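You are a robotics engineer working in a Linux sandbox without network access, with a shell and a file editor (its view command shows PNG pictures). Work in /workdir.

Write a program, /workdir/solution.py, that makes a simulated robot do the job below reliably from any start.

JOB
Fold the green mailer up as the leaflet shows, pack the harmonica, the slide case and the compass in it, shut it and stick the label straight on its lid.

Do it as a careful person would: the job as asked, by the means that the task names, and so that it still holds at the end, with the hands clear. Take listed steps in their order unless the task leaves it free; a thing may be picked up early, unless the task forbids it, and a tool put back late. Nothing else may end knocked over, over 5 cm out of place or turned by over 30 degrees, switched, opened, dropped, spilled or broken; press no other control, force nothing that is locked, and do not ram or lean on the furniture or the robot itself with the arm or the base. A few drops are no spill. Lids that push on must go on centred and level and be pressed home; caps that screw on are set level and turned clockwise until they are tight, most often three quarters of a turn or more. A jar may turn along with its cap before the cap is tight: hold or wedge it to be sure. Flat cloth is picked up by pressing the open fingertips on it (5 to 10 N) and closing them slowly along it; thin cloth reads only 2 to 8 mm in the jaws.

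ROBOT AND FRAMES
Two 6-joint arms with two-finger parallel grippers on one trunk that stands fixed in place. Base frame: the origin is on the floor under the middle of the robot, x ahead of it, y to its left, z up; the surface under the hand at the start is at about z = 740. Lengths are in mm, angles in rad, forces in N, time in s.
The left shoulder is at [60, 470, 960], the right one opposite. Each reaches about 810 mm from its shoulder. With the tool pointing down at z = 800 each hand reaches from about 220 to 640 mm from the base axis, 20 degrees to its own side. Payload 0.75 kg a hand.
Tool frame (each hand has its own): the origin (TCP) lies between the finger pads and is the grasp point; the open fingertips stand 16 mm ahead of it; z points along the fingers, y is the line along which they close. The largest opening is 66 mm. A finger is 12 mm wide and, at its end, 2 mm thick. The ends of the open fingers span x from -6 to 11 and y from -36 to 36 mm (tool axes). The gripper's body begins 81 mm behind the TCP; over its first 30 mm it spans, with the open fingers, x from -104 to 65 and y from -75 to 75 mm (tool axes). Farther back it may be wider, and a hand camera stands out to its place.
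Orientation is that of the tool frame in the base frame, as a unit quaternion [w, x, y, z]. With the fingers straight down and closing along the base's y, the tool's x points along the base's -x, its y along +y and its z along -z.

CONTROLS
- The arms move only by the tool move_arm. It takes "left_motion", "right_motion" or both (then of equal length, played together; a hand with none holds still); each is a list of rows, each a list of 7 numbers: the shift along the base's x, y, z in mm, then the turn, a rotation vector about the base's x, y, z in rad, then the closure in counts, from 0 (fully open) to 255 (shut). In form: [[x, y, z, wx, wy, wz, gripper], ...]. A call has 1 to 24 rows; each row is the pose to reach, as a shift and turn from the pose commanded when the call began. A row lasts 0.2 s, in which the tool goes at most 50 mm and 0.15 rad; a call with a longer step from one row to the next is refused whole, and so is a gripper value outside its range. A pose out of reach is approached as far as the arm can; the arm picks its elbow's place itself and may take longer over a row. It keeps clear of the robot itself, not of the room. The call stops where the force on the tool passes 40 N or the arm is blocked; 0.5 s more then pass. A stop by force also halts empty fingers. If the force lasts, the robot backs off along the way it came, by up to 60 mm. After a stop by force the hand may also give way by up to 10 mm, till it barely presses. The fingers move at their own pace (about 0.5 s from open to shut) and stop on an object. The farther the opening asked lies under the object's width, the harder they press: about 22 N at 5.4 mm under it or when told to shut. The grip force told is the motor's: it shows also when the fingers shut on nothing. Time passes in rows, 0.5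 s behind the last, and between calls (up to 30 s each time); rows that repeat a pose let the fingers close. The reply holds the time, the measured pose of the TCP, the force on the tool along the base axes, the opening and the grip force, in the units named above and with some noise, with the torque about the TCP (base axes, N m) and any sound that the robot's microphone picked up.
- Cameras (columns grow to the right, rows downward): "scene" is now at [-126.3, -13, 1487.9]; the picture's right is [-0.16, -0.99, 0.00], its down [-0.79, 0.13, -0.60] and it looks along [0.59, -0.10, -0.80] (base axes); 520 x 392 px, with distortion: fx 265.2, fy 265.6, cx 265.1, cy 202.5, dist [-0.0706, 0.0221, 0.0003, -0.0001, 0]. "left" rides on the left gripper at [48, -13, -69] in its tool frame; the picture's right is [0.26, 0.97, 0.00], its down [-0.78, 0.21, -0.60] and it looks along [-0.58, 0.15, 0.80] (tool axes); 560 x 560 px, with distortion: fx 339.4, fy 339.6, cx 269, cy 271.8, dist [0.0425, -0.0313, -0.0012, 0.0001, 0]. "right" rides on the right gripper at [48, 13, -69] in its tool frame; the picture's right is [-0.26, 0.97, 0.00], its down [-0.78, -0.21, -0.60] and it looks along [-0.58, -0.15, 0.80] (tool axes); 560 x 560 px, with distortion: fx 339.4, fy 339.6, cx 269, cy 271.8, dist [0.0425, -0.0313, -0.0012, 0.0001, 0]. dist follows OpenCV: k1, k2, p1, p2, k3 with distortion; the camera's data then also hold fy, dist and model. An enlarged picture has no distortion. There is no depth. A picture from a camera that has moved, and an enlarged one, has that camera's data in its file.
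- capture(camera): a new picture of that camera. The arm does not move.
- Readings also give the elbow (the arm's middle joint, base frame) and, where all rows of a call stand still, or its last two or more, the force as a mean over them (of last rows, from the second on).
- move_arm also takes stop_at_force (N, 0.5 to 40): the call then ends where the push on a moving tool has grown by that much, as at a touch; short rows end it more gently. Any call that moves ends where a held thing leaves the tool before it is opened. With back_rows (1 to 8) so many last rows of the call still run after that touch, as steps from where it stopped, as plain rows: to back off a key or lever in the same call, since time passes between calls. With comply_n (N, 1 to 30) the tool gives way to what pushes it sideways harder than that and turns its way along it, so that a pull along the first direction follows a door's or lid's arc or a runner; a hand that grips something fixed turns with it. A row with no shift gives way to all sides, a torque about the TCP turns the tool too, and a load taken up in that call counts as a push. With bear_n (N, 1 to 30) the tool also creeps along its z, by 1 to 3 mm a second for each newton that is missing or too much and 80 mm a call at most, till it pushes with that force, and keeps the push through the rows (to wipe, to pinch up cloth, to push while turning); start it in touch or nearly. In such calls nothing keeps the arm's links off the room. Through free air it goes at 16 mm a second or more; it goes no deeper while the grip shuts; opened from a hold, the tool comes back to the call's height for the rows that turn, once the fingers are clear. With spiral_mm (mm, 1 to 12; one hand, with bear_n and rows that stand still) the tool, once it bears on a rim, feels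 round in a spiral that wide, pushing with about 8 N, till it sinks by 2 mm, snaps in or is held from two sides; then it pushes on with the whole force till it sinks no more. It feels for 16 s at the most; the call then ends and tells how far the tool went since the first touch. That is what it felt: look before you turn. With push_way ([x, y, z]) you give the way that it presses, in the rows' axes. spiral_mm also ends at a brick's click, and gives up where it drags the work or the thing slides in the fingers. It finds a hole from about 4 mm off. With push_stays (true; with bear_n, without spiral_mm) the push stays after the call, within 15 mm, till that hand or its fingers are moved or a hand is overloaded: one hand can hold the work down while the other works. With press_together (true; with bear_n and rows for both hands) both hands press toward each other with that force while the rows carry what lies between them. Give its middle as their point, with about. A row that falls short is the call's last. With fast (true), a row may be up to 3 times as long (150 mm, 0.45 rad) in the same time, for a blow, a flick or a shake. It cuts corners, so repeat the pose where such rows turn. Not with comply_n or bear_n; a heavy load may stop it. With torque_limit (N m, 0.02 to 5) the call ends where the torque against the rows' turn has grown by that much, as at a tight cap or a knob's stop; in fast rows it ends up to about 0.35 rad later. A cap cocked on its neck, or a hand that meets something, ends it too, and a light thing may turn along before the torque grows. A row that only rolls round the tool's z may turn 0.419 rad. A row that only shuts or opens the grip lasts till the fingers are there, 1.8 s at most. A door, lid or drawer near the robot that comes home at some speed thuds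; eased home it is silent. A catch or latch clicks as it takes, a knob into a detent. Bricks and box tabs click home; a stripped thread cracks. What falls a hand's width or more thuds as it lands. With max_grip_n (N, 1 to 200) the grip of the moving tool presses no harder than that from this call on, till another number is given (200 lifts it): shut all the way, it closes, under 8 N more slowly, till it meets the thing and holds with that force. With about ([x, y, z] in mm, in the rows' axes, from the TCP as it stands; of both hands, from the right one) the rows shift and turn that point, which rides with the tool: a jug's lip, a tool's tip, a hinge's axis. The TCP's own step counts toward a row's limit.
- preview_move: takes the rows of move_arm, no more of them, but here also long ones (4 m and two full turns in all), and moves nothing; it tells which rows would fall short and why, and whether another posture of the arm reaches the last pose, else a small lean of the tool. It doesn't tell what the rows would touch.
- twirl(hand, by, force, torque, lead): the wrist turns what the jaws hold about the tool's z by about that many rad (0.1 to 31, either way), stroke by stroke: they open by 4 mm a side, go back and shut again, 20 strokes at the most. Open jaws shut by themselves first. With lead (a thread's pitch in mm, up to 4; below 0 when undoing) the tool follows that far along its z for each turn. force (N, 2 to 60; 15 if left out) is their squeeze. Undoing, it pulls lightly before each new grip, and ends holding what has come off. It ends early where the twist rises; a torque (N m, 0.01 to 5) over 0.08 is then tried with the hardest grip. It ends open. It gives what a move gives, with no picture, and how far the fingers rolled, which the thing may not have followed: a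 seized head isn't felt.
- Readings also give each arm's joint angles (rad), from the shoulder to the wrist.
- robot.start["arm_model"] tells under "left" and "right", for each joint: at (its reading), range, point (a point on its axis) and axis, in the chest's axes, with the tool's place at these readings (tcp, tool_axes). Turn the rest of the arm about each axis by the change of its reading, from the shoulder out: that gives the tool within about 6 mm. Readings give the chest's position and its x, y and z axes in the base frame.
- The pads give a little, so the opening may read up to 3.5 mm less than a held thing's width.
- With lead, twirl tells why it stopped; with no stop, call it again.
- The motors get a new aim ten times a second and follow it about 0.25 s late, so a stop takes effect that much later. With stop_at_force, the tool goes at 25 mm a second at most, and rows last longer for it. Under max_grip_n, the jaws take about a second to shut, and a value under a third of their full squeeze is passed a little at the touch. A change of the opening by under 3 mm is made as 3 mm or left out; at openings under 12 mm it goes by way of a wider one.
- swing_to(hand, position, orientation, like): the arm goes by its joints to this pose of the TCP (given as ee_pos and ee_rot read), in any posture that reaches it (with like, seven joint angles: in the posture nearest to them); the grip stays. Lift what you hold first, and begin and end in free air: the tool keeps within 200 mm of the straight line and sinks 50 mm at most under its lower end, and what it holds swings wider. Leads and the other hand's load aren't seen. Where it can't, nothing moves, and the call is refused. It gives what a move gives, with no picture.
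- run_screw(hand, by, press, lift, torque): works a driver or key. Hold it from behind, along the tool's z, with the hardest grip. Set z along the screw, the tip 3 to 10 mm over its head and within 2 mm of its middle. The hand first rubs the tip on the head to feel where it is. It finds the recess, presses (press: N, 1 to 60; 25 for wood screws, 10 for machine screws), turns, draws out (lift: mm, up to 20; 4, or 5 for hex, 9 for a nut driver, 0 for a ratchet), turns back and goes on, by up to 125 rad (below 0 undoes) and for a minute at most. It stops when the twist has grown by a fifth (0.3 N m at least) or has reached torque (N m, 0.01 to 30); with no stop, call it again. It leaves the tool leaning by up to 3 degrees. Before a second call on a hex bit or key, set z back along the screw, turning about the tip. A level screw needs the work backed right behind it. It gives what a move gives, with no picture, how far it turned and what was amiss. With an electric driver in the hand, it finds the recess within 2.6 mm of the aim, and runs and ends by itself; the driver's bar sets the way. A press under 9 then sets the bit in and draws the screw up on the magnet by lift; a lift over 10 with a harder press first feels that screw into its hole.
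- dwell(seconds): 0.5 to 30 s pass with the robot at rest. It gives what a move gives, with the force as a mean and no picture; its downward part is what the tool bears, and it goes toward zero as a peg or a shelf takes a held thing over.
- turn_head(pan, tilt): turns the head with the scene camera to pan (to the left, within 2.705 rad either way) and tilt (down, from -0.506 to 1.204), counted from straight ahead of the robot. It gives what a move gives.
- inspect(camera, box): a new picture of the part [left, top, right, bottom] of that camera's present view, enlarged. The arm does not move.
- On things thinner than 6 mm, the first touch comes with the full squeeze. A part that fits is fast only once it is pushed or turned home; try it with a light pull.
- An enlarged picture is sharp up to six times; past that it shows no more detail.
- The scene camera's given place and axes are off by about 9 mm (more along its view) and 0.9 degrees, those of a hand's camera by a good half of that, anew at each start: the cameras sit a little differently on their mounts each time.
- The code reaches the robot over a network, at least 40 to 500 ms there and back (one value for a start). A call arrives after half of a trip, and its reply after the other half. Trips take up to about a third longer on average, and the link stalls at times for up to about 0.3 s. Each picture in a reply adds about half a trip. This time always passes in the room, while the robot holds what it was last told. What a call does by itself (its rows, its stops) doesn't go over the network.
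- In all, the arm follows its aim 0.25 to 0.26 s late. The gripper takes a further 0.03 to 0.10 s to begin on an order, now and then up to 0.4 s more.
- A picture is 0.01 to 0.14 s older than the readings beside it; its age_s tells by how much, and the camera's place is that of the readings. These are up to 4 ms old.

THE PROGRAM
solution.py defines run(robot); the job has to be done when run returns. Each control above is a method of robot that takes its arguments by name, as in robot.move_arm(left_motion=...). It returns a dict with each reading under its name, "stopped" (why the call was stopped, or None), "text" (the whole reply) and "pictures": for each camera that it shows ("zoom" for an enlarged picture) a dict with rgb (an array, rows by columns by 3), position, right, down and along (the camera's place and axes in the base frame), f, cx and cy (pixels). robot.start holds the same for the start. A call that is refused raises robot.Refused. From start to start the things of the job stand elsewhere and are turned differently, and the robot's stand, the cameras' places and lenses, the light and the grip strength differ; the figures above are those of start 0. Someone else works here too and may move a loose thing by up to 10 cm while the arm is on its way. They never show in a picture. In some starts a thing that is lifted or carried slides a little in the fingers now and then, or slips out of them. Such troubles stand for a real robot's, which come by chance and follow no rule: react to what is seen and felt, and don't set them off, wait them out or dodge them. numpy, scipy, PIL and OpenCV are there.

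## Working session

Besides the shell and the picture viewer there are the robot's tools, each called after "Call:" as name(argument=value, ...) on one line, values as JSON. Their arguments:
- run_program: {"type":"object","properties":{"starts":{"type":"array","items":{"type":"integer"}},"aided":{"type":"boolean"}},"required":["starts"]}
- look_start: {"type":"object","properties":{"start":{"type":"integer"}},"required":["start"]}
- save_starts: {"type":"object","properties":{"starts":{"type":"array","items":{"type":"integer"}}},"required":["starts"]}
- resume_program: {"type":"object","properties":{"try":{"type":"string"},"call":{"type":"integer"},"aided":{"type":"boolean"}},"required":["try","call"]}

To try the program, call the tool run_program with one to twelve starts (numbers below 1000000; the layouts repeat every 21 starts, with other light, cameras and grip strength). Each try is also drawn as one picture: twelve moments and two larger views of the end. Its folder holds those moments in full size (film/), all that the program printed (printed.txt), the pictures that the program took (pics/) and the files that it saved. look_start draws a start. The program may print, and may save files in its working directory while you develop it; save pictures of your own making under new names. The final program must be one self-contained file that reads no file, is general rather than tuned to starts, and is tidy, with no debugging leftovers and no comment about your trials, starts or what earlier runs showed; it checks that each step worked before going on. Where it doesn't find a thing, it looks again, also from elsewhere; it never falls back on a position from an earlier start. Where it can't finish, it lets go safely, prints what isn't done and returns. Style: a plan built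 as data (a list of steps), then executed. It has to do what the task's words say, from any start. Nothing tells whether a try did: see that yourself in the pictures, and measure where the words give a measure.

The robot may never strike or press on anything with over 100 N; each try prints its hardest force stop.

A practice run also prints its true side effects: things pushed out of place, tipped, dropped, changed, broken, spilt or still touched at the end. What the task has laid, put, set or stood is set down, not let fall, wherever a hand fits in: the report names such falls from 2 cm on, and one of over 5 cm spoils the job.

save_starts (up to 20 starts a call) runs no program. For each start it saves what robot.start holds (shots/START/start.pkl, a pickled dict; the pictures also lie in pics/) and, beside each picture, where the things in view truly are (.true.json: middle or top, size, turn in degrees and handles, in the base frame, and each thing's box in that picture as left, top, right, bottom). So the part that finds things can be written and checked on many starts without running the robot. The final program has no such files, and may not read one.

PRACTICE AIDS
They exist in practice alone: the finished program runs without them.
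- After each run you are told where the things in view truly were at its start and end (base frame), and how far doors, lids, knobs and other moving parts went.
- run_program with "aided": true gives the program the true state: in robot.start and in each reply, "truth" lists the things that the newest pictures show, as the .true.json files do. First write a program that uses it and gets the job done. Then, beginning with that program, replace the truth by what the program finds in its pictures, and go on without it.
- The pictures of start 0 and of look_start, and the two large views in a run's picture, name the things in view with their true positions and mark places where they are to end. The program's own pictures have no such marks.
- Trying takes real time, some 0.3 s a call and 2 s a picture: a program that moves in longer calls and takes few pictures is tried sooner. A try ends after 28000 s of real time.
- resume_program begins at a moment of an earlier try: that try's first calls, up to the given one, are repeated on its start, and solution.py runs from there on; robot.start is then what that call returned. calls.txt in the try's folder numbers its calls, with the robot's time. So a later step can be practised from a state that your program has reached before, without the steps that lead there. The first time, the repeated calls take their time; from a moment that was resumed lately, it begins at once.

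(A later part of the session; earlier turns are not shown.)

```bash
cd /workdir; cat src/30_vision.py src/35_calibration.py src/40_things.py
```

```text
# ---------------------------------------------------------------- pictures

def camera_axes(view):
    u, _, v = np.linalg.svd(np.c_[view["right"], view["down"], view["along"]])
    return u @ v


def placed(view, position, axes):
    return {**view, "position": position, "right": axes[:, 0], "down": axes[:, 1], "along": axes[:, 2]}


def nudged(view, change):
    """The view with its camera turned by change[:3] and shifted by change[3:]."""
    return placed(view, view["position"] + change[3:], spin(change[:3]) @ camera_axes(view))


def project(view, points):
    ray = (np.asarray(points, float) - view["position"]) @ camera_axes(view)
    x, y = ray[..., 0] / ray[..., 2], ray[..., 1] / ray[..., 2]
    if view.get("dist") is not None:
        k1, k2, p1, p2, k3 = view["dist"]
        r = x * x + y * y
        gain = 1 + k1 * r + k2 * r ** 2 + k3 * r ** 3
        x, y = (x * gain + 2 * p1 * x * y + p2 * (r + 2 * x * x),
                y * gain + p1 * (r + 2 * y * y) + 2 * p2 * x * y)
    return np.stack([view["f"] * x + view["cx"], view.get("fy", view["f"]) * y + view["cy"]], -1)


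def blur(image, sigma):
    return cv2.GaussianBlur(np.asarray(image, np.float32), (0, 0), sigma)


def blobs(mask, size):
    """The parts of a mask that are at least size pixels thick."""
    return cv2.morphologyEx(mask.astype(np.uint8), cv2.MORPH_OPEN, np.ones((size, size)))


def green_and_hidden(view):
    """How much each pixel is green card (0 to 1), and where an arm hides the card."""
    rgb = blur(view["rgb"], .6)
    light = rgb.mean(-1)
    green = rgb[..., 1] - (rgb[..., 0] + rgb[..., 2]) / 2
    tint = blur(green, 1) / (blur(light, 1) + 8)
    plain = tint < .2
    bright = plain & (light > np.percentile(light[plain], 55))
    table_tint, table_light = np.median(tint[bright]), np.median(light[bright])
    dark = plain & (light < table_light * np.where(tint < table_tint - .025, .85, .66))
    hidden = cv2.dilate(blobs(dark, 7), np.ones((7, 7)))
    return np.clip((green / (light + 8) - table_tint - .07) / .18, 0, 1), hidden > 0


# ---------------------------------------------------------------- following the mailer

POSE = ("x", "y", "yaw")


class Tracker:
    """Fits a drawing of the mailer to one picture, but for the room between the covered points.
    A state is a dict of x, y, yaw and the folds."""

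    def __init__(self, view, covered=()):
        self.view = view
        self.green, hidden = green_and_hidden(view)
        self.weight = np.float32(~hidden)
        if len(covered):
            cv2.fillConvexPoly(self.weight, cv2.convexHull(np.int32(project(view, covered))), 0)

    def frames(self, state):
        rot, origin = frame((state["x"], state["y"], np.radians(state["yaw"])))
        return {name: (rot @ r, rot @ t + origin) for name, (r, t) in fold_frames(state).items()}

    def cuts_in_view(self, state):
        """For each panel, the pieces of cut edge that face the camera and that no panel hides."""
        frames, eye = self.frames(state), self.view["position"]
        middles = np.vstack([at_height(CUTS[n][:, :2].mean(1), CARD / 2) @ r.T + t for n, (r, t) in frames.items()])
        normals = np.vstack([at_height(CUTS[n][:, 2], 0) @ r.T for n, (r, _) in frames.items()])
        seen = ((eye - middles) * normals).sum(1) > 0
        for name, (rot, shift) in frames.items():
            points, ways = (middles - shift) @ rot, (eye - middles) @ rot
            share = (CARD / 2 - points[:, 2]) / (ways[:, 2] + 1e-9)
            seen &= ~((share > .002) & within(PANELS[name].outline, points + share[:, None] * ways))
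        stops = np.cumsum([len(CUTS[name]) for name in frames])[:-1]
        return {name: CUTS[name][mask] for name, mask in zip(frames, np.split(seen, stops))}

    def draw(self, state, cuts):
        """The mailer's green faces as 1, with the table and the brown cut edges as 0."""
        faces, edges = [], []
        for name, (rot, shift) in self.frames(state).items():
            outline, ends = PANELS[name].outline, cuts[name][:, :2]
            faces.append(np.vstack([at_height(outline, 0), at_height(outline, CARD)]) @ rot.T + shift)
            edges.append(np.hstack([at_height(ends, .5), at_height(ends[:, ::-1], CARD - .5)]) @ rot.T + shift)
        image = np.zeros(self.green.shape, np.uint8)
        pixels = np.int32(project(self.view, np.vstack(faces)) * 16)
        for corners in np.split(pixels, np.cumsum([len(f) for f in faces])[:-1]):
            cv2.fillConvexPoly(image, cv2.convexHull(corners), 1, shift=4)
        cv2.fillPoly(image, np.int32(project(self.view, np.vstack(edges)) * 16), 0, shift=4)
        return image

    def difference(self, state, cuts, sigma):
        step = max(1, int(sigma))
        image = (self.draw(state, cuts) - self.green) * self.weight
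        return blur(cv2.resize(image, None, fx=1 / step, fy=1 / step, interpolation=cv2.INTER_AREA),
                    sigma / step).ravel() * step

    def cost(self, state, sigma=2):
        return float((self.difference(state, self.cuts_in_view(state), sigma) ** 2).sum())

    def scan(self, state, names):
        """The state with the best angles of these folds, sought coarsely together and then finely one by one."""
        for group, step in [(names, 10), *[([name], 3) for name in names]]:
            choices = product(*[range(0, 190 if "roll" in name else 125, step) for name in group])
            state = min(({**state, **dict(zip(group, angles))} for angles in choices), key=self.cost)
        return state

    def jump(self, state):
        """The state shifted and turned to where it covers most of the picture's green."""
        small = dict(dsize=None, fx=.25, fy=.25, interpolation=cv2.INTER_AREA)
        pad = 40
        score = np.pad(cv2.resize((2 * self.green - 1) * self.weight, **small), pad)
        here = np.array([state["x"], state["y"], TABLE])
        pixels_per_mm = (project(self.view, here + np.eye(3)[:2]) - project(self.view, here)).T
        best = []
        for turn in range(-42, 43, 6):
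            turned = {**state, "yaw": state["yaw"] + turn}
            shape = cv2.resize(np.float32(self.draw(turned, self.cuts_in_view(turned))), **small)
            _, peak, _, at = cv2.minMaxLoc(cv2.matchTemplate(score, shape, cv2.TM_CCORR))
            dx, dy = np.linalg.solve(pixels_per_mm, (np.array(at) - pad) * 4.0)
            best.append((peak, {**turned, "x": state["x"] + dx, "y": state["y"] + dy}))
        return max(best, key=lambda b: b[0])[1]

    def refine(self, state, spread, sigmas=(8, 8, 4, 4, 2, 2)):
        """Gauss-Newton on the values named in spread, each held to its start by that spread."""
        names, start = list(spread), dict(state)
        pull = np.array([1 / spread[n] for n in names])
        for sigma in sigmas:
            cuts = self.cuts_in_view(state)
            error = self.difference(state, cuts, sigma)
            columns = []
            for name in names:
                d = (1 + sigma / 4) * (.4 if name == "yaw" else .8 if name in POSE else 1.5)
                low, high = (self.difference({**state, name: state[name] + e}, cuts, sigma) for e in (-d, d))
                columns.append((high - low) / (2 * d))
            slope, moved = np.array(columns), np.array([state[n] - start[n] for n in names])
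            change = np.linalg.solve(slope @ slope.T / 4 + np.diag(pull ** 2), -slope @ error / 4 - pull ** 2 * moved)
            state = {**state, **{n: state[n] + c for n, c in zip(names, change)}}
        return state

    def misfit(self, state):
        """The area in which drawing and picture plainly differ, as a share of the green."""
        wrong = blobs(abs(self.draw(state, self.cuts_in_view(state)) - self.green) * self.weight > .7, 5)
        return wrong.sum() / max(1, self.green.sum())


# ---------------------------------------------------------------- calibration on the flat blank

HALF_OUTLINE = (
    [(0, -104.5), (6, -106), (10, -110.5), (11, -115.3), (96, -115.3), (96, -113.8), (122.5, -111.8), (148, -97.8),
     (148, -63.5), (145, -60.5), (130, -60.5)],
    [(150, -58), (158, -58), (158, -54), (220.5, -51), (220.5, 51), (158, 54), (158, 58), (150, 58)],
    [(145, 60.5), (148, 63.5), (148, 97.8), (122.5, 111.8), (104, 113.2)],
    [(105, 123.5), (115, 133.5), (126, 147.5), (137, 164), (137, 201.5), (89, 218), (88.5, 225.5), (83, 226),
     (83, 254), (81, 263.5), (76, 271), (68.5, 276), (59, 278), (0, 278)])
Match = namedtuple("Match", "points pixels normals change")


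def outline_samples():
    """Points along the flat blank's upper edge, and the outward normals there."""
    samples = []
    for run in HALF_OUTLINE:
        for a, b in zip(np.array(run), np.array(run[1:])):
            along, length = unit(b - a), np.linalg.norm(b - a)
            count = int((length - 3) / 4)
            for d in 1.5 + (np.arange(count) + .5) * (length - 3) / max(1, count):
                samples += [[(s * x, y) for x, y in (a + d * along, along[::-1] * [1, -1])] for s in HAND]
    samples = np.array(samples)
    return at_height(samples[:, 0], CARD), at_height(samples[:, 1], 0)


def match_outline(view, pose, spread):
    """Find the blank's outline in a view, while correcting its camera by about spread (rad, mm)."""
    points, outward = outline_samples()
    world, beyond, further = (to_world(pose, points + d) for d in (0, outward / 2, np.cross(UP, outward) / 2))
    rgb = blur(view["rgb"], .7)
    green, light = rgb[..., 1] - (rgb[..., 0] + rgb[..., 2]) / 2, rgb.mean(-1)
    card = blur(green, .7) > .24 * (blur(light, .7) + 8)
    if card.sum() < 500:
        return None
    dark = cv2.dilate(blobs((light < .75 * np.median(light[card])) & ~card, 11), np.ones((11, 11)))
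    change, each = np.zeros(6), np.arange(len(points))
    for reach in (60, 40, 25, 12, 6, 3, 3):
        camera = nudged(view, change)
        pixels = project(camera, world)
        normals = (project(camera, further) - pixels)[:, ::-1] * [1, -1]
        normals *= (np.sign(((project(camera, beyond) - pixels) * normals).sum(1))
                    / np.linalg.norm(normals, axis=1))[:, None]
        steps = np.arange(-reach - 2, reach + 2.1, .5)
        probes = (pixels[:, None] + steps[:, None] * normals[:, None]).transpose(2, 0, 1)[::-1]
        levels = map_coordinates(green, probes, order=1, mode="nearest")
        drops = (levels[:, :-4] - levels[:, 4:]) * (map_coordinates(dark, probes, order=0, cval=1)[:, 2:-2] == 0)
        best = np.clip(np.argmax(drops * (1 - .3 * abs(steps[2:-2]) / reach), 1), 1, drops.shape[1] - 2)
        a, b, c = (drops[each, best + d] for d in (-1, 0, 1))
        found = steps[2:-2][best] + np.clip((a - c) / np.minimum(a - 2 * b + c, -1e-6), -2, 2) / 4
        good = (b > .2 * np.median(green[card])) & ((world - camera["position"]) @ camera["along"] > 20)
        good &= (pixels > 3).all(1) & (pixels < np.array(green.shape[::-1]) - 4).all(1)
        if good.sum() < 12:
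            return None
        pixels = pixels + found[:, None] * normals

        def misses(c):
            return ((project(nudged(view, c), world[good]) - pixels[good]) * normals[good]).sum(1)

        def residuals(c):
            r = misses(c) / max(.5, reach / 8)
            return np.r_[np.sign(r) * np.sqrt(np.log1p(r * r)), c / np.repeat(spread, 3)]

        change = least_squares(residuals, change, x_scale=np.repeat([.01, 2], 3)).x
    if np.median(abs(misses(change))) > .6:
        return None
    kept = each[good][abs(misses(change)) < 1.5]
    return Match(points[kept], pixels[kept], normals[kept], change)


def hand_view(side, joints, view, errors):
    """A hand's picture with its camera where the joints' offsets and the mount's errors put it."""
    (read_tcp, read_axes), (tcp, axes) = (forward(side, q)[:2] for q in (joints, joints + errors[:6]))
    return placed(view, tcp + axes @ (read_axes.T @ (view["position"] - read_tcp) + errors[9:]),
                  axes @ spin(errors[6:9]) @ read_axes.T @ camera_axes(view))


def solve_errors(rig, sightings, pose, first_pose):
    """Set both arms' errors to what fits all (side, joints, view, match) best; return the blank's pose."""
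    spread = np.r_[np.radians([.5, .5, .7, 2.5, 2.5, 2.5]), [.008] * 3, [3] * 3]

    def residuals(x):
        errors = {LEFT: x[3:15], RIGHT: x[15:]}
        parts = [(x[:3] - first_pose) / [20, 20, .03], x[3:15] / spread, x[15:] / spread]
        for side, joints, view, match in sightings:
            pixels = project(hand_view(side, joints, view, errors[side]), to_world(x[:3], match.points))
            parts.append(((pixels - match.pixels) * match.normals).sum(1) * np.sqrt(20 / len(pixels)))
        return np.concatenate(parts)

    x = least_squares(residuals, np.r_[pose, rig.arms[LEFT].errors, rig.arms[RIGHT].errors],
                      x_scale=np.r_[1, 1, .003, ([.003] * 9 + [1] * 3) * 2], max_nfev=8).x
    rig.arms[LEFT].errors, rig.arms[RIGHT].errors = x[3:15], x[15:]
    return x[:3]


# ---------------------------------------------------------------- finding the other things

class Block(namedtuple("Block", "pose size base")):
    """An upright box that stands base mm above the table. Its length lies along its frame's x."""

    def points(self):
        spans = [np.linspace(-s / 2, s / 2, int(s / 12) + 2) for s in self.size]
        return to_world(self.pose, lattice(*spans) + [0, 0, self.base + self.size[2] / 2])

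    def covers(self, point):
        return (abs(to_local(self.pose, point)[:2]) < np.array(self.size[:2]) / 2).all()


Patch = namedtuple("Patch", "pose length width fullness")
Item = namedtuple("Item", "size round inset coloured colour")
ITEMS = {
    "harmonica": Item((100, 27, 18), False, (86, 23), (5, 13), lambda top: (top.red - .8 * top.yellow - .05) / .15),
    "slide case": Item((54, 54, 17), False, (44, 27), (0, 7), lambda top: (top.yellow - abs(top.red) - .3) / .3),
    "compass": Item((50, 50, 16), True, (47, 47), (1, 14), lambda top: (top.yellow + top.red - .6) / .25),
}
BOARD_TOP = 8
LABEL_SIZE = (50, 76, 1)
FEEDER_SIZE = (120, 118, 75)
FEEDER_BEHIND_LABEL = 45
WHOLE_TABLE = ((180, -700), (800, 700))


class TopView:
    """The colours of a picture on a level grid, height mm above the table, between two corners."""

    def __init__(self, view, corners, height, pitch=.5):
        (x0, y0), (x1, y1) = corners
        self.pitch = pitch
        self.grid = np.stack(np.meshgrid(np.arange(x0, x1, pitch), np.arange(y0, y1, pitch), [TABLE + height]), -1)[:, :, 0]
        pixels = np.float32(project(view, self.grid))
        pixels[(self.grid - view["position"]) @ view["along"] < 30] = -9
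        red, green, blue = cv2.split(cv2.remap(blur(view["rgb"], .7), pixels, None, cv2.INTER_LINEAR))
        self.light = (red + green + blue) / 3
        self.yellow = (np.minimum(red, green) - blue) / (self.light + 10)
        self.red = (red - green) / (self.light + 10)
        self.wood = (self.yellow > .15) & (self.red > .07)

    def patches(self, mask, thinnest, gap):
        """The rectangles round the parts of a mask that are thick enough, joined over gaps."""
        mask = blobs(mask, int(thinnest / self.pitch))
        count, labels = cv2.connectedComponents(cv2.dilate(mask, np.ones((int(gap / self.pitch) + 1,) * 2)))
        found = []
        for k in range(1, count):
            hull = cv2.convexHull(np.float32(self.grid[(labels == k) & (mask > 0)][:, :2]))
            (x, y), (a, b), angle = cv2.minAreaRect(hull)
            found.append(Patch(np.array([x, y, np.radians(angle + 90 * (a < b))]), max(a, b), min(a, b),
                               cv2.contourArea(hull) / (a * b + 1)))
        return found


def best_patch(patches, length, width, tolerance):
    def misfit(patch):
        return max(abs(patch.length - length), abs(patch.width - width))

    return min((p for p in patches if misfit(p) < tolerance), key=misfit, default=None)


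def draw_item(item, yaw, slant, pitch):
    """An item's coloured rim and sides as a view with this slant shows them at the level of its top."""
    def outline(size):
        corners = [cos_sin(a) for a in range(0, 360, 10)] if item.round else [(1, 1), (-1, 1), (-1, -1), (1, -1)]
        return (np.array(corners) * size[:2] / 2) @ rot_z(yaw)[:2, :2].T

    half = int((max(item.size) / 2 + 18) / pitch)
    image = np.zeros((2 * half + 1, 2 * half + 1), np.uint8)
    for size, depths, value in ((item.size, item.coloured, 1), (item.inset, (0, item.coloured[0]), 0)):
        points = np.vstack([outline(size) + slant * depth for depth in depths])
        cv2.fillConvexPoly(image, cv2.convexHull(np.int32((points / pitch + half) * 16)), value, shift=4)
    return blur(image, 1)


def match_item(view, item, corners, base, yaws, pitch):
    """How well, and at which pose, an item's drawing fits between two corners."""
    top = TopView(view, corners, base + item.size[2], pitch)
    colour = blur(np.clip(item.colour(top), 0, 1), 1)
    ray = view["position"] - top.grid.mean((0, 1))
    fits = []
    for yaw in yaws:
        drawing = draw_item(item, yaw, ray[:2] / ray[2], pitch)
        shared, own = (cv2.filter2D(a, -1, b, borderType=cv2.BORDER_CONSTANT) for a, b in (
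            (colour, drawing), (colour ** 2, np.float32(blur(drawing, 4 / pitch) > .01))))
        scores = 2 * shared / (own + (drawing ** 2).sum())
        at = np.unravel_index(scores.argmax(), scores.shape)
        fits.append((scores[at], *top.grid[at][:2], np.radians(yaw)))
    return max(fits)


def around(place, reach):
    return np.array(place[:2]) + np.outer([-1, 1], [reach, reach])


def find_item(view, name, corners, least_fit):
    """An item as a block that lies on the board or on the table, or None."""
    item, base = ITEMS[name], BOARD_TOP
    _, *place, yaw = match_item(view, item, corners, base, range(0, 1 if item.round else 180, 6), 1.5)
    near = around(place, max(item.size) / 2 + 20)
    if TopView(view, near, base, 2).wood.mean() < .15:
        base = 0
    yaws = [0] if item.round else np.degrees(yaw) + np.arange(-6, 7)
    fit, *pose = match_item(view, item, near, base, yaws, .5)
    return Block(np.array(pose), item.size, base) if fit > least_fit else None


def find_label(view, corners, height=FEEDER_SIZE[2]):
    """The pose of the label at a height, with y along it and away from the robot, or None."""
    top = TopView(view, corners, height)
    paper = cv2.morphologyEx(top.light, cv2.MORPH_CLOSE, np.ones((7, 7)))
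    patches = [patch for share in (.9, .85, .78, .7)
               for patch in top.patches(paper > share * np.percentile(paper, 99.5), 1.5, 0)]
    patch = best_patch(patches, *LABEL_SIZE[1::-1], 9)
    return patch and np.array([*patch.pose[:2], (patch.pose[2] + np.pi / 2) % np.pi - np.pi])


def feeder_under(label):
    """The feeder together with the label that hangs over its front."""
    depth = FEEDER_BEHIND_LABEL + (FEEDER_SIZE[1] + LABEL_SIZE[1]) / 2
    middle = to_world(label, [0, (depth - LABEL_SIZE[1]) / 2, 0])
    return Block(np.r_[middle[:2], label[2]], (FEEDER_SIZE[0], depth, FEEDER_SIZE[2]), 0)


def find_board(view):
    top = TopView(view, WHOLE_TABLE, BOARD_TOP, 2)
    patch = best_patch(top.patches(top.wood, 10, 0), 260, 160, 70)
    return patch and Block(patch.pose, (patch.length, patch.width, BOARD_TOP), 0)


def leaflet_points(view):
    """Points that fill the room above the pale paper at the back of the table."""
    top = TopView(view, ((560, -350), (780, 350)), 0, 3)
    pale = (top.light > 1.25 * np.percentile(top.light, 35)) & (top.yellow < .15)
    foot = top.grid[::4, ::4][blobs(cv2.morphologyEx(np.uint8(pale), cv2.MORPH_CLOSE, np.ones((5, 5))), 7)[::4, ::4] > 0]
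    return (foot + np.arange(0, 200, 25)[:, None, None] * UP).reshape(-1, 3)
```

```bash
cd /workdir; cat src/50_job.py src/55_survey.py src/60_handling.py
```

```text
# ---------------------------------------------------------------- the robot at its table

class Job:
    """The robot and what it knows of the table. Aims are given in the mailer's frame, with x
    towards the side of the hand that they are for."""

    def __init__(self, robot):
        self.robot, self.rig = robot, Rig(robot)
        self.state = {"x": 350, "y": 0, "yaw": -90, **dict.fromkeys(FOLDS, 0)}
        self.scene, self.scene_error = None, np.zeros(6)
        self.things, self.leaflet, self.covered = {}, NO_POINTS, NO_POINTS
        self.load, self.taken_from = {LEFT: (), RIGHT: ()}, None

    @property
    def pose(self):
        return np.array([self.state["x"], self.state["y"], np.radians(self.state["yaw"])])

    @pose.setter
    def pose(self, pose):
        self.state.update(x=pose[0], y=pose[1], yaw=np.degrees(pose[2]))

    def overview(self):
        self.scene = self.robot.capture(camera="scene")["pictures"]["scene"]
        return nudged(self.scene, self.scene_error)

    def zoom(self, points, margin=30):
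        """An enlarged scene picture of these points and margin mm around them."""
        view = nudged(self.scene, self.scene_error)
        pixels = project(view, points)
        border = margin * view["f"] / np.linalg.norm(np.mean(points, 0) - view["position"])
        box = np.clip([pixels.min(0) - border, pixels.max(0) + border], 0, view["rgb"].shape[1::-1])
        reply = self.robot.inspect(camera="scene", box=[int(v) for v in box.ravel()])
        return nudged(reply["pictures"]["zoom"], self.scene_error)

    def hand_picture(self, side):
        arm = self.rig.arms[side]
        return hand_view(side, arm.joints, self.robot.capture(camera=HAND[side])["pictures"][HAND[side]], arm.errors)

    def search(self):
        """Find the mailer anew in the whole scene."""
        tracker = Tracker(self.overview())
        self.state = tracker.refine(tracker.jump(tracker.jump(self.state)), dict(x=30, y=30, yaw=10), (4, 4, 2, 1))

    def look(self, *changed, **spread):
        """Update the mailer's pose and folds. The changed folds may be anywhere; spread tells
        by how many degrees others may have moved."""
        standing = {wall: 3 for wall in ("front", "back") if self.state[wall] > 30}
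        spread = {"x": 10, "y": 10, "yaw": 5, **standing, **dict.fromkeys(changed, 10), **spread}
        for _ in range(3):
            tracker = Tracker(self.zoom(card_points(self.pose, self.state)), to_world(self.pose, self.covered))
            state = tracker.refine(tracker.scan(self.state, changed), spread)
            if tracker.misfit(state) < .1:
                self.state = state
                return
            self.search()
        raise Failed("the mailer is not to be made out")

    def zoom_on(self, corners, height):
        return self.zoom(at_height(lattice(*np.transpose(corners), [0])[:, :2], TABLE + height), 0)

    def scan_table(self, find, height, first_areas):
        """What find(view, corners) gives first, in these areas and then all over the table."""
        tiles = [around((x, y), 190) for x in (370, 620) for y in (-400, 400, -150, 150, -600, 600)]
        for corners in [*first_areas, *tiles]:
            found = find(self.zoom_on(corners, height), corners)
            if found is not None:
                return found
        return None

    def locate_item(self, name):
        known = [self.things[n] for n in (name, "board") if n in self.things]
        block = self.scan_table(lambda view, corners: find_item(view, name, corners, .72), BOARD_TOP,
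                                [around(thing.pose, 180) for thing in known])
        if block is None:
            raise Failed(f"the {name} is not to be found")
        self.things[name] = block
        return block

    def locate_label(self):
        label = self.scan_table(find_label, FEEDER_SIZE[2], [around(self.things["feeder"].pose, 150)]
                                if "feeder" in self.things else [around((400, 330), 190)])
        if label is None:
            raise Failed("the label is not to be found")
        self.things["feeder"] = feeder_under(label)
        return label

    def locate_things(self):
        view = self.overview()
        self.leaflet, board = leaflet_points(view), find_board(view)
        if board:
            self.things["board"] = board
        self.locate_label()
        for name in ITEMS:
            self.locate_item(name)

    def surroundings(self):
        return np.vstack([self.leaflet, *[thing.points() for thing in self.things.values()]])

    def obstacles(self):
        return np.vstack([card_points(self.pose, self.state), self.surroundings()])

    def go(self, side, aim, bent_up=False):
        """Take a hand through free air to an aim in the base frame."""
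        stops = Router(self.rig, side, self.obstacles(), self.load[side]).route(postures(side, aim)[bent_up])
        for start, end in zip(stops, stops[1:]):
            for joints in np.linspace(start, end, int(abs(end - start).max() / .9) + 2)[1:]:
                self.rig.swing(side, joints)

    def park(self, *sides):
        for side in sides or HAND:
            if np.linalg.norm(self.rig.arms[side].aim.tip - home(side).tip) > 1:
                self.go(side, home(side))

    def travel(self, side, aim, bent_up=False, pose=None):
        self.go(side, aim.based(self.pose if pose is None else pose, side), bent_up)

    def confirm(self):
        """Make sure that the mailer has not been moved."""
        before = self.pose
        self.look()
        demand(np.linalg.norm((self.pose - before) * [1, 1, 100]) < 12, "the mailer was moved")

    def hover(self, aims):
        for side, aim in aims.items():
            self.travel(side, aim)
        self.confirm()

    def here(self, side):
        return self.rig.arms[side].aim.seen_from(self.pose, side)

    def together(self, ways, pose=None, **options):
        pose = self.pose if pose is None else pose
        return self.rig.move({side: [aim.based(pose, side) for aim in aims] for side, aims in ways.items()}, **options)

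    def move(self, side, *aims, **options):
        return self.together({side: aims}, **options)

# ---------------------------------------------------------------- step: get to know the room

Viewpoint = namedtuple("Viewpoint", "swivel tilt roll ahead aside distance")
VIEWPOINTS = [Viewpoint(*v) for v in (
    (20, 15, 0, 60, 80, 330), (70, 10, -50, 0, 40, 300), (80, 35, 40, 60, 60, 260), (45, 0, 70, 40, 100, 330),
    (90, 25, -100, 20, 120, 260), (60, 30, 0, -20, 150, 220), (30, 20, -130, 40, 120, 300))]


def view_aim(side, pose, view):
    axes = rot_z(side * view.swivel) @ rot_y(-view.tilt) @ rot_z(-side * view.roll) @ DOWN
    target = np.array([pose[0] + view.ahead, pose[1] - side * view.aside, TABLE])
    tip = target - axes @ (view.distance * unit([-.35, -.1 * side, .93]) + [48, 0, -69] - TIP)
    tip[0] = max(tip[0], 290)
    inward = unit((shoulder(side) - tip) * [1, 1, 0])
    aims = [Aim(tip + d * inward, axes) for d in range(0, 200, 10)]
    return next((aim for aim in aims if freedom(side, [aim]) > 14), None)


def survey(job):
    """Find the blank and the things, and learn the arms' and cameras' errors from views of the blank."""
    job.park(RIGHT, LEFT)
    job.rig.read(job.robot.turn_head(pan=0.0, tilt=.95))
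    job.search()
    job.look()
    job.locate_things()
    first_pose, sightings = job.pose, []
    for side in HAND:
        arm = job.rig.arms[side]
        for viewpoint in VIEWPOINTS:
            aim = view_aim(side, job.pose, viewpoint)
            if aim is None:
                continue
            job.go(side, aim)
            view = job.robot.capture(camera=HAND[side])["pictures"][HAND[side]]
            match = match_outline(hand_view(side, arm.joints, view, arm.errors), job.pose, (.08, 15))
            if match:
                sightings.append((side, arm.joints, view, match))
                job.pose = solve_errors(job.rig, sightings, job.pose, first_pose)
        job.park(side)
        if sum(s[0] == side for s in sightings) < 4:
            raise Failed("too few views of the blank")
    pose, job.pose = job.pose, first_pose
    job.look()
    if np.linalg.norm((job.pose - first_pose) * [1, 1, 200]) > 3:
        raise Failed("the blank was moved")
    job.pose = pose
    for _ in range(2):
        match = match_outline(job.zoom(card_points(pose, {})), pose, (.02, 10))
        if match is None:
            raise Failed("the blank is not to be made out")
        job.scene_error = job.scene_error + match.change
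    job.locate_things()


# ---------------------------------------------------------------- holding and moving the mailer

SQUARE = -np.pi / 2
ACROSS, DEEP = np.eye(3)[:2]


def leaning(azimuth, tilt, roll):
    """Fingers down, with the hand's body tilted towards an azimuth and rolled about the fingers."""
    return rot_z(azimuth) @ rot_y(tilt) @ tool_axes(-UP, -DEEP) @ rot_z(roll)


def sideways(tilt, bracket_in_front=False):
    """Fingers down and closing across the mailer, with the hand's body tilted to the right."""
    return leaning(0, tilt, -90 if bracket_in_front else 90)


def by_finger(point, axes, width, towards, force=(0, 0, 0)):
    """The aim that puts at a point the one fingertip which lies towards that side of the hand."""
    return Aim(point - axes[:, 1] * np.sign(axes[:, 1] @ towards) * width / 2, axes, width, force)


def on_card(x, y, axes):
    """The shut fingertips in touch with card that lies on the table."""
    return Aim(np.array([x, y, CARD + 6 * abs(axes[2, 0]) + 2 * abs(axes[2, 1])]), axes, 0)


def press_on(job, aims, force, approach=100 * UP):
    """Bring each hand down on its aim and keep it pressing."""
    job.hover({side: aim.shifted(approach) for side, aim in aims.items()})
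    job.together({s: [a.shifted(.7 * approach), a.shifted(.06 * approach)] for s, a in aims.items()})
    job.together({s: [a, a.pushing(-force * UP)] for s, a in aims.items()}, step=3)
    job.confirm()


def lift_off(job, *sides, approach=100 * UP):
    eased = {side: job.here(side).pushing((0, 0, 0)) for side in sides}
    job.together({side: [aim, aim.shifted(approach)] for side, aim in eased.items()})


def wrist_bend(job, side, aims):
    """Whether these aims are better reached with the wrist bent up."""
    based = [aim.based(job.pose, side) for aim in aims]
    return bool(freedom(side, based, True) > freedom(side, based, False))


UNDER_LID = np.array([0, -45, 130])
FLOOR_BRACE = Aim(np.array([0, -6, 4.0]), rot_x(12) @ sideways(0, True), OPEN)


def sliding_grips(job):
    """Where to press to slide the mailer, how hard and from where to come. Two hands can turn it.
    With things in it, it is not pressed but pinched by its front wall."""
    if job.state["lid"] > 70:
        return {RIGHT: Aim(np.array([0, 0, 60.0]), leaning(0, 20, 0), OPEN)}, 14, 70 * UP
    if len(job.covered):
        return {RIGHT: Aim(np.array([24, -56.5, 40]), rot_x(10) @ leaning(0, 0, 0), 24)}, 0, 70 * UP
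    if max(job.state["left outer"], job.state["right outer"]) > 15:
        return {RIGHT: FLOOR_BRACE}, 22, UNDER_LID
    x, y, axes = (75, 70, sideways(25)) if job.state["back"] < 10 else (125, -18, sideways(4, True))
    return {side: on_card(x, y, rot_z(side * (-90 - job.state["yaw"])) @ axes) for side in HAND}, 12, 90 * UP


class Crowding:
    """Rates places of the mailer by how close they bring it, and hands at work on it, to the
    things, the trunk and the ends of the joints. The work is a list of (side, aims)."""

    def __init__(self, job, work):
        self.work, self.tree = work, cKDTree(job.surroundings())
        self.card = to_local(job.pose, card_points(job.pose, job.state))[::2]
        aims = [aim.mirrored(side) for side, aims in work for aim in aims]
        self.centres = np.vstack([a.tip + (hand_balls(a.width)[:, :3] - TIP) @ a.axes.T for a in aims])
        self.radii = np.tile(hand_balls(0)[:, 3], len(aims))

    def of_card(self, pose):
        return max(0, 15 - self.tree.query(to_world(pose, self.card), distance_upper_bound=15)[0].min()) ** 2

    def __call__(self, pose):
        room = (free_room(self.tree, to_world(pose, self.centres)) - self.radii).min()
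        free = min(max(freedom(side, [a.based(pose, side) for a in aims], bent_up) for bent_up in (False, True))
                   for side, aims in self.work)
        return self.of_card(pose) + max(0, 12 - room) ** 2 + max(0, 12 - free) ** 2


def slide_mailer(job, goal, crowding):
    grips, force, approach = sliding_grips(job)
    start, middle = job.pose, (job.pose + goal) / 2
    detours = [np.r_[middle[:2] + (dx, dy), yaw] for dx in (0, -30) for dy in (0, -30, 30)
               for yaw in (middle[2], start[2], goal[2])]
    path = min((np.vstack([np.linspace(start, via, 5)[:-1], np.linspace(via, goal, 5)]) for via in detours),
               key=lambda poses: sum(map(crowding.of_card, poses)) + np.linalg.norm(poses[4] - middle) / 3)
    press_on(job, grips, force, approach)
    if not force:
        job.move(RIGHT, grips[RIGHT].opened(0), hold=3, max_grip_n=18)
    ways = {}
    for side, grip in grips.items():
        tips = np.array([grip.based(pose, side).tip for pose in path])
        ways[side] = [Aim(b, grip.based(start, side).axes, None, force * (.3 * unit(b - a + 1e-6 * UP) - UP))
                      for a, b in zip(tips, tips[1:])]
    job.rig.move(ways, step=10)
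    job.pose = goal
    if not force:
        job.move(RIGHT, grips[RIGHT], hold=2, max_grip_n=200)
    lift_off(job, *grips, approach=approach)
    job.park()


def make_room(job, *work):
    """With the hands out of the way, see where the mailer is, and slide it to where there is room
    for the work."""
    job.park()
    for _ in range(4):
        job.look()
        crowding, turnable = Crowding(job, work), len(sliding_grips(job)[0]) == 2
        askew = turnable and abs(job.pose[2] - SQUARE) > np.radians(6)
        if not askew and crowding(job.pose) < 20:
            return
        places = lattice(range(345, 420, 10), range(-120, 121, 10), [SQUARE if turnable else job.pose[2]])
        costs = [crowding(place) + np.linalg.norm(place - job.pose) / 20 for place in places]
        if not askew and min(costs) > .6 * crowding(job.pose) - 10:
            return
        slide_mailer(job, places[np.argmin(costs)], crowding)
    raise Failed("the mailer does not slide to a free place")
```

```bash
cd /workdir; cat src/65_walls.py src/70_sides.py
```

```text
# ---------------------------------------------------------------- steps: front wall, back wall, ears

class Flat(namedtuple("Flat", "hinge outward length axes")):
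    """A panel that lies on the table, and the open hand whose outer finger works at its cut edge."""

    def at(self, angle, beyond=0, off=-1, press=0, lift=0, width=OPEN):
        cos, sin = cos_sin(angle)
        along, normal = cos * self.outward + sin * UP, cos * UP - sin * self.outward
        point = [*self.hinge, CARD / 2 + 6 * abs(self.axes[2, 0])] + (self.length + beyond) * along + off * normal
        return by_finger(point, self.axes, width, self.outward, lift * normal - press * along)


def pry(job, side, flat, top, press, seconds):
    """Stand a finger on the table, press it against the cut edge and take the edge up along its arc."""
    beside = flat.at(0, 8)
    job.travel(side, beside.shifted(70 * UP))
    job.move(side, beside.shifted(50 * UP), beside.shifted(6 * UP))
    job.move(side, beside, beside.pushing(-5 * UP), step=2.5)
    job.move(side, flat.at(0, 6, press=2, lift=-4), flat.at(0, press=press, lift=-4), step=2.5)
    job.move(side, *[flat.at(a, press=np.interp(a, (0, 40), (press, min(press, 9))), lift=1) for a in np.linspace(0, top, 9)], step=4)
    job.rig.wait(seconds)
    job.move(side, flat.at(.7 * top, press=4), flat.at(.5 * top, 4), flat.at(.4 * top, 14), step=10)


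FRONT_WALL = Flat((20, -56.5), -DEEP, 58.8, rot_x(12) @ leaning(0, 0, 180))
FRONT_HOLD = on_card(-10, 19, leaning(32, 38, -150))
HANDLE = "right back ear"
BACK_EAR = Flat((95, 82), ACROSS, 53, sideways(10))
BACK_HOLD = on_card(0, 20, leaning(-78, 28, -170))
FLOOR_HOLD = on_card(34, -2, leaning(-70, 18, -158))


def behind_front(angle, force=0):
    """The outer finger behind the front wall, with its tip well past the wall's edge."""
    beyond, off, press, width = (np.interp(angle, (0, 12, 30, 60, 90, 120), values) for values in (
        (-1, -2, -5, -7, -8, -8), (-1, -9, -9, -6, -2, -2), (1.7, 1.7, 1.2, .6, 0, 0), (66, 66, 66, 60, 40, 20)))
    return FRONT_WALL.at(angle, beyond, off, force * press, force, width)


def nipping(tilt, down=0, width=61):
    """The inner fingertip on the floor beside the front crease, the outer one at the wall's cut edge."""
    return by_finger(np.array([45, -53, 4.0]), rot_x(-tilt) @ leaning(0, 0, 180), width, DEEP, -down * UP)


def front_work():
    return [(RIGHT, [nipping(10), nipping(32)]), (LEFT, [FRONT_HOLD]),
            (RIGHT, [behind_front(angle) for angle in (12, 90, 140)])]


def square_blank(job):
    make_room(job, *front_work())


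def nip_front(job):
    """Squeeze the wall's edge against a finger that presses on the floor, and roll the hand about that finger."""
    start = nipping(-2.5, 0, OPEN)
    job.hover({RIGHT: start.shifted(70 * UP)})
    job.move(RIGHT, start.shifted(45 * UP), start.shifted(6 * UP))
    job.confirm()
    job.rig.settle(RIGHT)
    job.move(RIGHT, start, start.pushing(-19 * UP), step=2.5)
    job.move(RIGHT, nipping(-2.5, 19, 63).opened(50), hold=4, max_grip_n=11)
    job.move(RIGHT, *[nipping(tilt, 19).opened(50) for tilt in (8, 20, 32)], turn=.06)
    job.rig.wait(12)
    job.move(RIGHT, nipping(17, 8).opened(50), turn=.06)
    job.move(RIGHT, nipping(17, 8).opened(OPEN), hold=1, max_grip_n=200)
    job.move(RIGHT, nipping(10).shifted(-8 * DEEP + 5 * UP).opened(OPEN), nipping(0).shifted(-15 * DEEP + 70 * UP).opened(OPEN),
             step=12)


def raise_front(job):
    make_room(job, *front_work())
    if job.state["front"] < 9:
        nip_front(job)
        job.state["front"] = 15
        job.park()
        job.look("front")
        demand(job.state["front"] >= 9, "the front wall did not come up")
    press_on(job, {LEFT: FRONT_HOLD}, 21)
    start = job.state["front"]
    job.travel(RIGHT, behind_front(start).shifted(50 * UP - 12 * DEEP))
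    job.move(RIGHT, behind_front(start).shifted(-12 * DEEP), step=12)
    job.move(RIGHT, *[behind_front(a, 4) for a in np.linspace(start, 140, 14)], step=6)
    job.rig.wait(20)
    job.move(RIGHT, *[behind_front(a) for a in np.linspace(130, 68, 5)], step=10)
    job.move(RIGHT, job.here(RIGHT).shifted(60 * UP))
    job.state["front"] = 80
    lift_off(job, LEFT)
    job.park()
    job.look("front")
    demand(job.state["front"] > 70, "the front wall does not stand")


def round_ear(wall, ear=None, out=11, off=0, width=0, lift=0, down=0):
    """The jaws round the back wall's right ear, with the lower fingertip out mm from its crease.
    As the wall rises, the hand lays the ear flat and swings up, clear of the table."""
    slant, swing = (np.interp(wall, (0, 20, 45, 60, 85, 146), angles)
                    for angles in ((43, 38, 26, 16, 0, -9), (0, 0, 8, 17, 34, 34)))
    ear = slant if ear is None else ear
    point = on_panel({"back": wall, HANDLE: ear}, HANDLE, 95 + out, 98, off)
    frames = fold_frames({"back": wall, HANDLE: max(ear, slant - width / 5)})
    axes = rot_x(-max(0, wall - 125) / 2) @ frames[HANDLE][0] @ tool_axes([*np.negative(cos_sin(swing)), 0], UP)
    return Aim(np.maximum(point, (0, 0, 5)) + axes[:, 1] * width / 2, axes, width,
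               lift * frames["back"][0][:, 2] - down * UP)


def back_work():
    return [(RIGHT, [BACK_EAR.at(0, 8)]), (LEFT, [BACK_HOLD]),
            (RIGHT, [round_ear(0, 30, 70, -22, OPEN).shifted(80 * UP), *map(round_ear, (0, 45, 85, 146))])]


def raise_back(job):
    """The lid hangs on the back wall's edge, so the wall is folded by a pinch on its ear."""
    make_room(job, *back_work())
    wall = job.state["back"]
    if wall > 72:
        return
    press_on(job, {LEFT: BACK_HOLD}, 18)
    for press in (9, 11, 8):
        if max(wall, job.state[HANDLE]) < 15:
            pry(job, RIGHT, BACK_EAR, 60, press, 6)
            job.move(RIGHT, BACK_EAR.at(26, 35).shifted(70 * UP))
            job.look(HANDLE)
    ear = job.state[HANDLE]
    demand(max(wall, ear) >= 15, "the back ear did not come up")
    beside = round_ear(wall, ear, 70, -22, OPEN)
    job.travel(RIGHT, beside.shifted(80 * UP + 15 * ACROSS), wrist_bend(job, RIGHT, back_work()[-1][1]))
    job.move(RIGHT, beside.shifted(25 * UP + 15 * ACROSS), beside, step=20)
    job.rig.settle(RIGHT)
    job.move(RIGHT, round_ear(wall, ear, 22, -7, OPEN), round_ear(wall, None, 13, -3, 24), step=6)
    job.move(RIGHT, round_ear(wall), hold=4, max_grip_n=22); peek(job, 'pinched')
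    demand(1 < job.rig.arms[RIGHT].width < 7, "the back ear is not between the fingers")
    job.move(RIGHT, *[round_ear(a, lift=np.interp(a, (0, 15, 85), (0, 5, 2))) for a in np.linspace(wall, 85, 12)],
             step=6, turn=.06)
    job.move(RIGHT, round_ear(85, down=8))
    job.state.update({"back": 82, HANDLE: 0}); peek(job, '85')
    lift_off(job, LEFT, approach=70 * UP)
    job.park(LEFT)
    job.move(RIGHT, *[round_ear(a, down=np.interp(a, (120, 146), (8, 11))) for a in np.linspace(85, 146, 8)],
             step=6, turn=.06); peek(job, '146')
    job.rig.wait(20)
    job.move(RIGHT, *[round_ear(a, down=5) for a in np.linspace(140, 88, 5)], round_ear(85), step=6, turn=.06)
    job.move(RIGHT, round_ear(85).opened(30), hold=1, max_grip_n=200)
    job.move(RIGHT, job.here(RIGHT).backed(80))
    job.park()
    job.look("back", HANDLE, lid=3)
    demand(job.state["back"] > 70, "the back wall does not stand")


class Tab(namedtuple("Tab", "name y tilt azimuths force")):
    """An ear or a wing. The shut fingers push it round at y, and swing between two azimuths."""

    def behind(self, state, angle, out=36, off=-4, push=0):
        name = part(RIGHT, self.name)
        rot, shift = fold_frames({**state, name: angle})[name]
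        return Aim(rot @ [PANELS[name].hinge[0] + out, self.y, CARD / 2 + off] + shift,
                   leaning(np.interp(angle, (-10, 152), self.azimuths), self.tilt, 0), 0,
                   push * self.force * (rot[:, 2] - .5 * (angle < 60) * rot[:, 0]))

    def approach(self, state, angle):
        clear = self.behind(state, angle - 10, 45, -14)
        return [clear.shifted(35 * ACROSS + 95 * UP), clear.shifted(16 * ACROSS + 45 * UP), clear]

    def retreat(self, state):
        clear = self.behind(state, 75, off=-14)
        return [*[self.behind(state, a) for a in np.linspace(OVERFOLD, 85, 4)], clear, clear.shifted(40 * ACROSS + 70 * UP)]


EARS = [Tab("back ear", 80, 55, (16, -17), 0), Tab("front ear", -80, 45, (-14, 5), 0)]
WINGS = [Tab("wing", 160, 55, (16, -16), 3)]
OVERFOLD = 152


def fold_tabs(job, side, tabs, hold, force, approach):
    """Fold a side's ears or its wing so far that they spring back to a right angle."""
    make_room(job, (-side, [hold]), *[(side, tab.approach(job.state, 0) + tab.retreat(job.state)) for tab in tabs])
    press_on(job, {-side: hold}, force, approach)
    for tab in tabs:
        start = job.state[part(side, tab.name)]
        if start > 80:
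            continue
        way_in, way_out = tab.approach(job.state, start), tab.retreat(job.state)
        job.travel(side, way_in[0], wrist_bend(job, side, way_in + way_out))
        job.move(side, *way_in)
        job.move(side, *[tab.behind(job.state, a, push=1) for a in np.linspace(start, OVERFOLD, 11)], step=9)
        job.rig.wait(16)
        job.move(side, *way_out, step=14)
        job.state[part(side, tab.name)] = 90
    lift_off(job, -side, approach=approach)
    job.park()
    names = [part(side, tab.name) for tab in tabs]
    job.look(*names, front=6, back=6)
    demand(min(job.state[name] for name in names) > 78, "the card springs back too far")


def fold_ears(job, side):
    fold_tabs(job, side, EARS, FLOOR_HOLD, 15, 110 * UP)


def fold_wing(job, side):
    fold_tabs(job, side, WINGS, FLOOR_BRACE, 22, UNDER_LID)


# ---------------------------------------------------------------- steps: the side walls

SIDE_WALL = Flat((159.6, 0), ACROSS, 61, sideways(10))


def on_end(y, z, width=OPEN, down=0, roll=0):
    """The flanks of the open fingers on the top edges of the ears, or on the finished side wall.
    The rear fingertip is at (y, z); a roll lifts the other one."""
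    return by_finger(np.array([76, y, z]), leaning(-7, 68, roll), width, DEEP, -down * UP)


def inner_wall_back(folds, depth, off=-2):
    """The point depth mm from the inner wall's crease, and the way to push there. The folds are
    those of the outer wall, the rim and the inner wall."""
    cos, sin = cos_sin(np.cumsum([*folds, 90]))
    ways = np.array([cos, np.zeros(4), sin])
    return ways @ [58, 6.8, depth, off] + [98.2, 0, CARD / 2], ways[:, -1]


def lifting(point, way, lean, force=0, width=OPEN):
    """The outer fingertip at a point, pushing that way."""
    return by_finger(np.array(point), sideways(lean), width, ACROSS, force * way)


def rolling(point, way, lean, force, width):
    """The inner fingertip at a point, pushing that way."""
    return by_finger(point - 3 * DEEP, rot_x(12) @ sideways(lean, True), width, -ACROSS, force * way)


def astride(z, lean, width, force=(0, 0, 0), x=100):
    """The jaws round the side wall, with the outer fingertip on its outside."""
    return by_finger(np.array([x, -3, z]), rot_x(12) @ sideways(lean, True), width, ACROSS, force)


UNDER_EDGE = [lifting((232, 0, 4), UP, 18), lifting((211, 0, 4), UP, 20), lifting((208, 0, 22), UP, 27, 1)]
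STANDING_UP = [lifting(*inner_wall_back(folds, depth), lean, force) for folds, depth, lean, force in (
    ((25, 5, 22), 46, 35, 2), ((45, 8, 22), 37, 40, 2), ((70, 8, 20), 18, 48, 2), ((88, 8, 18), 7, 52, 3))]


def raise_side(job, side):
    """Pry the side's edge off the table, get a finger under it and stand the outer wall up."""
    outer, roll = part(side, "outer"), part(side, "roll")
    make_room(job, (-side, [FLOOR_HOLD]), (side, [SIDE_WALL.at(0, 8), *UNDER_EDGE, *STANDING_UP]), *side_work(side))
    if job.state[outer] > 40:
        return
    press_on(job, {-side: FLOOR_HOLD}, 20, 110 * UP)
    job.travel(side, SIDE_WALL.at(15, 25).shifted(50 * UP))
    for top, press in ((40, 8), (46, 11), (50, 12)):
        if job.state[outer] + job.state[roll] < 9:
            pry(job, side, SIDE_WALL, top, press, 3)
            job.move(side, SIDE_WALL.at(15, 25).shifted(30 * UP))
            job.look(roll)
    demand(job.state[outer] + job.state[roll] >= 9, "the side wall's edge did not come up")
    job.move(side, UNDER_EDGE[0].shifted(8 * UP), step=12)
    job.move(side, *UNDER_EDGE, step=5)
    job.move(side, *STANDING_UP, step=7); peek(job, '90')
    job.rig.wait(12)
    job.move(side, STANDING_UP[2], lifting(*inner_wall_back((48, 5, 15), 25, -8), 45), step=8)
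    job.move(side, job.here(side).backed(40).shifted(40 * UP))
    job.state[outer] = 55
    lift_off(job, -side, approach=110 * UP)
    job.park()
    job.look(outer, roll)
    demand(job.state[outer] > 40, "the side wall springs back too far")


def stand_walls(job, side):
    """Draw the front and back walls nearly upright by their ears. Then draw them home one after
    the other and keep them there, with both fingers on the level part of the ears' edges."""
    job.hover({side: on_end(37, 120)})
    job.move(side, on_end(37, 110), on_end(37, 76), step=20)
    for _ in range(2):
        job.move(side, on_end(37, 68), on_end(37, 65, OPEN, 8), on_end(26, 60, 46, 8), step=1.5); peek(job, 'stroke')
        job.move(side, on_end(26, 62, 46), on_end(26, 76, 46), on_end(37, 76), step=5)
    job.state.update(front=84, back=80)
    job.look()
    job.move(side, on_end(42, 76, roll=7), on_end(42, 68, roll=7), step=5)
    job.move(side, on_end(42, 64, OPEN, 7, 7), on_end(30, 60, OPEN, 7, 7), step=1.5); peek(job, 'back')
    job.move(side, on_end(30, 60, OPEN, 8, 3), on_end(30, 60, 56, 10), turn=.015)
    job.state.update(front=90, back=90)
    job.look()


def rolling_at(folds, lean, width, force=4, depth=34, off=-2):
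    return rolling(*inner_wall_back(folds, depth, off), lean, force, width)


def first_roll(outer, roll):
    """The inner finger comes down outside of the standing side and pushes it over."""
    return [rolling_at((outer, roll / 2, roll / 2), 14, 40, 0, 46, -22), rolling_at((85, 8, 15), 18, OPEN, 2),
            rolling_at((90, 12, 18), 18, OPEN), rolling_at((90, 50, 20), 20, OPEN)]


LATER_ROLL = [astride(48, 30, OPEN, x=155), astride(42, 30, OPEN, x=135), astride(42, 26, OPEN, x=101)]
ROLLED = [rolling_at((90, 85, 25), 18, 56), astride(16, 12, 43, x=101), astride(13, 5, 32, x=101), astride(14, 5, 24)]


def side_work(side):
    return [(-side, [on_end(30, 60, 56)]), (side, [*first_roll(50, 18), *ROLLED, astride(16, -14, 10)])]


def lock_side(job, side):
    """Roll the inner wall in, pinch both walls together and rock the hand till the tabs click home."""
    outer, roll = part(side, "outer"), part(side, "roll")
    if job.state[roll] > 160:
        return
    make_room(job, *side_work(side))
    if job.state[part(-side, "roll")] > 160:
        press_on(job, {-side: on_end(20, 65, 36)}, 10, 50 * UP)
    else:
        stand_walls(job, -side)
        peek(job, 'on ears')
    way = first_roll(job.state[outer], job.state[roll]) if job.state[roll] < 70 else LATER_ROLL
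    job.travel(side, way[0].shifted(40 * UP))
    job.move(side, *way[:-1], step=8); peek(job, 'up')
    job.move(side, way[-1], step=6); peek(job, '50')
    job.move(side, ROLLED[0], step=6); peek(job, 'level')
    job.move(side, *ROLLED[1:3], step=4, turn=.05); peek(job, '32')
    job.move(side, ROLLED[3], step=2)
    said = job.move(side, astride(16, 5, 12).opened(0), step=2, hold=5, max_grip_n=200); peek(job, 'shut')
    for lean in (5, -2, -8, -14):
        if "click" not in said:
            said = job.move(side, astride(16, lean, 10, -8 * UP).opened(0), hold=1, turn=.03); peek(job, str(lean))
    job.state.update({outer: 90, roll: 180})
    job.move(side, astride(16, 0, 10).opened(0), turn=.05)
    job.move(side, astride(16, 0, 10).opened(34), hold=2)
    job.move(side, job.here(side).backed(85), step=15)
    lift_off(job, -side, approach=60 * UP)
    job.park()
    job.look(outer, roll, **{part(-side, ear.name): 5 for ear in EARS})
    demand(job.state[outer] > 80 and job.state[roll] > 160, "the side wall's tabs did not take")
    job.state.update({outer: 90, roll: 180, **{part(side, ear.name): 90 for ear in EARS}})
```

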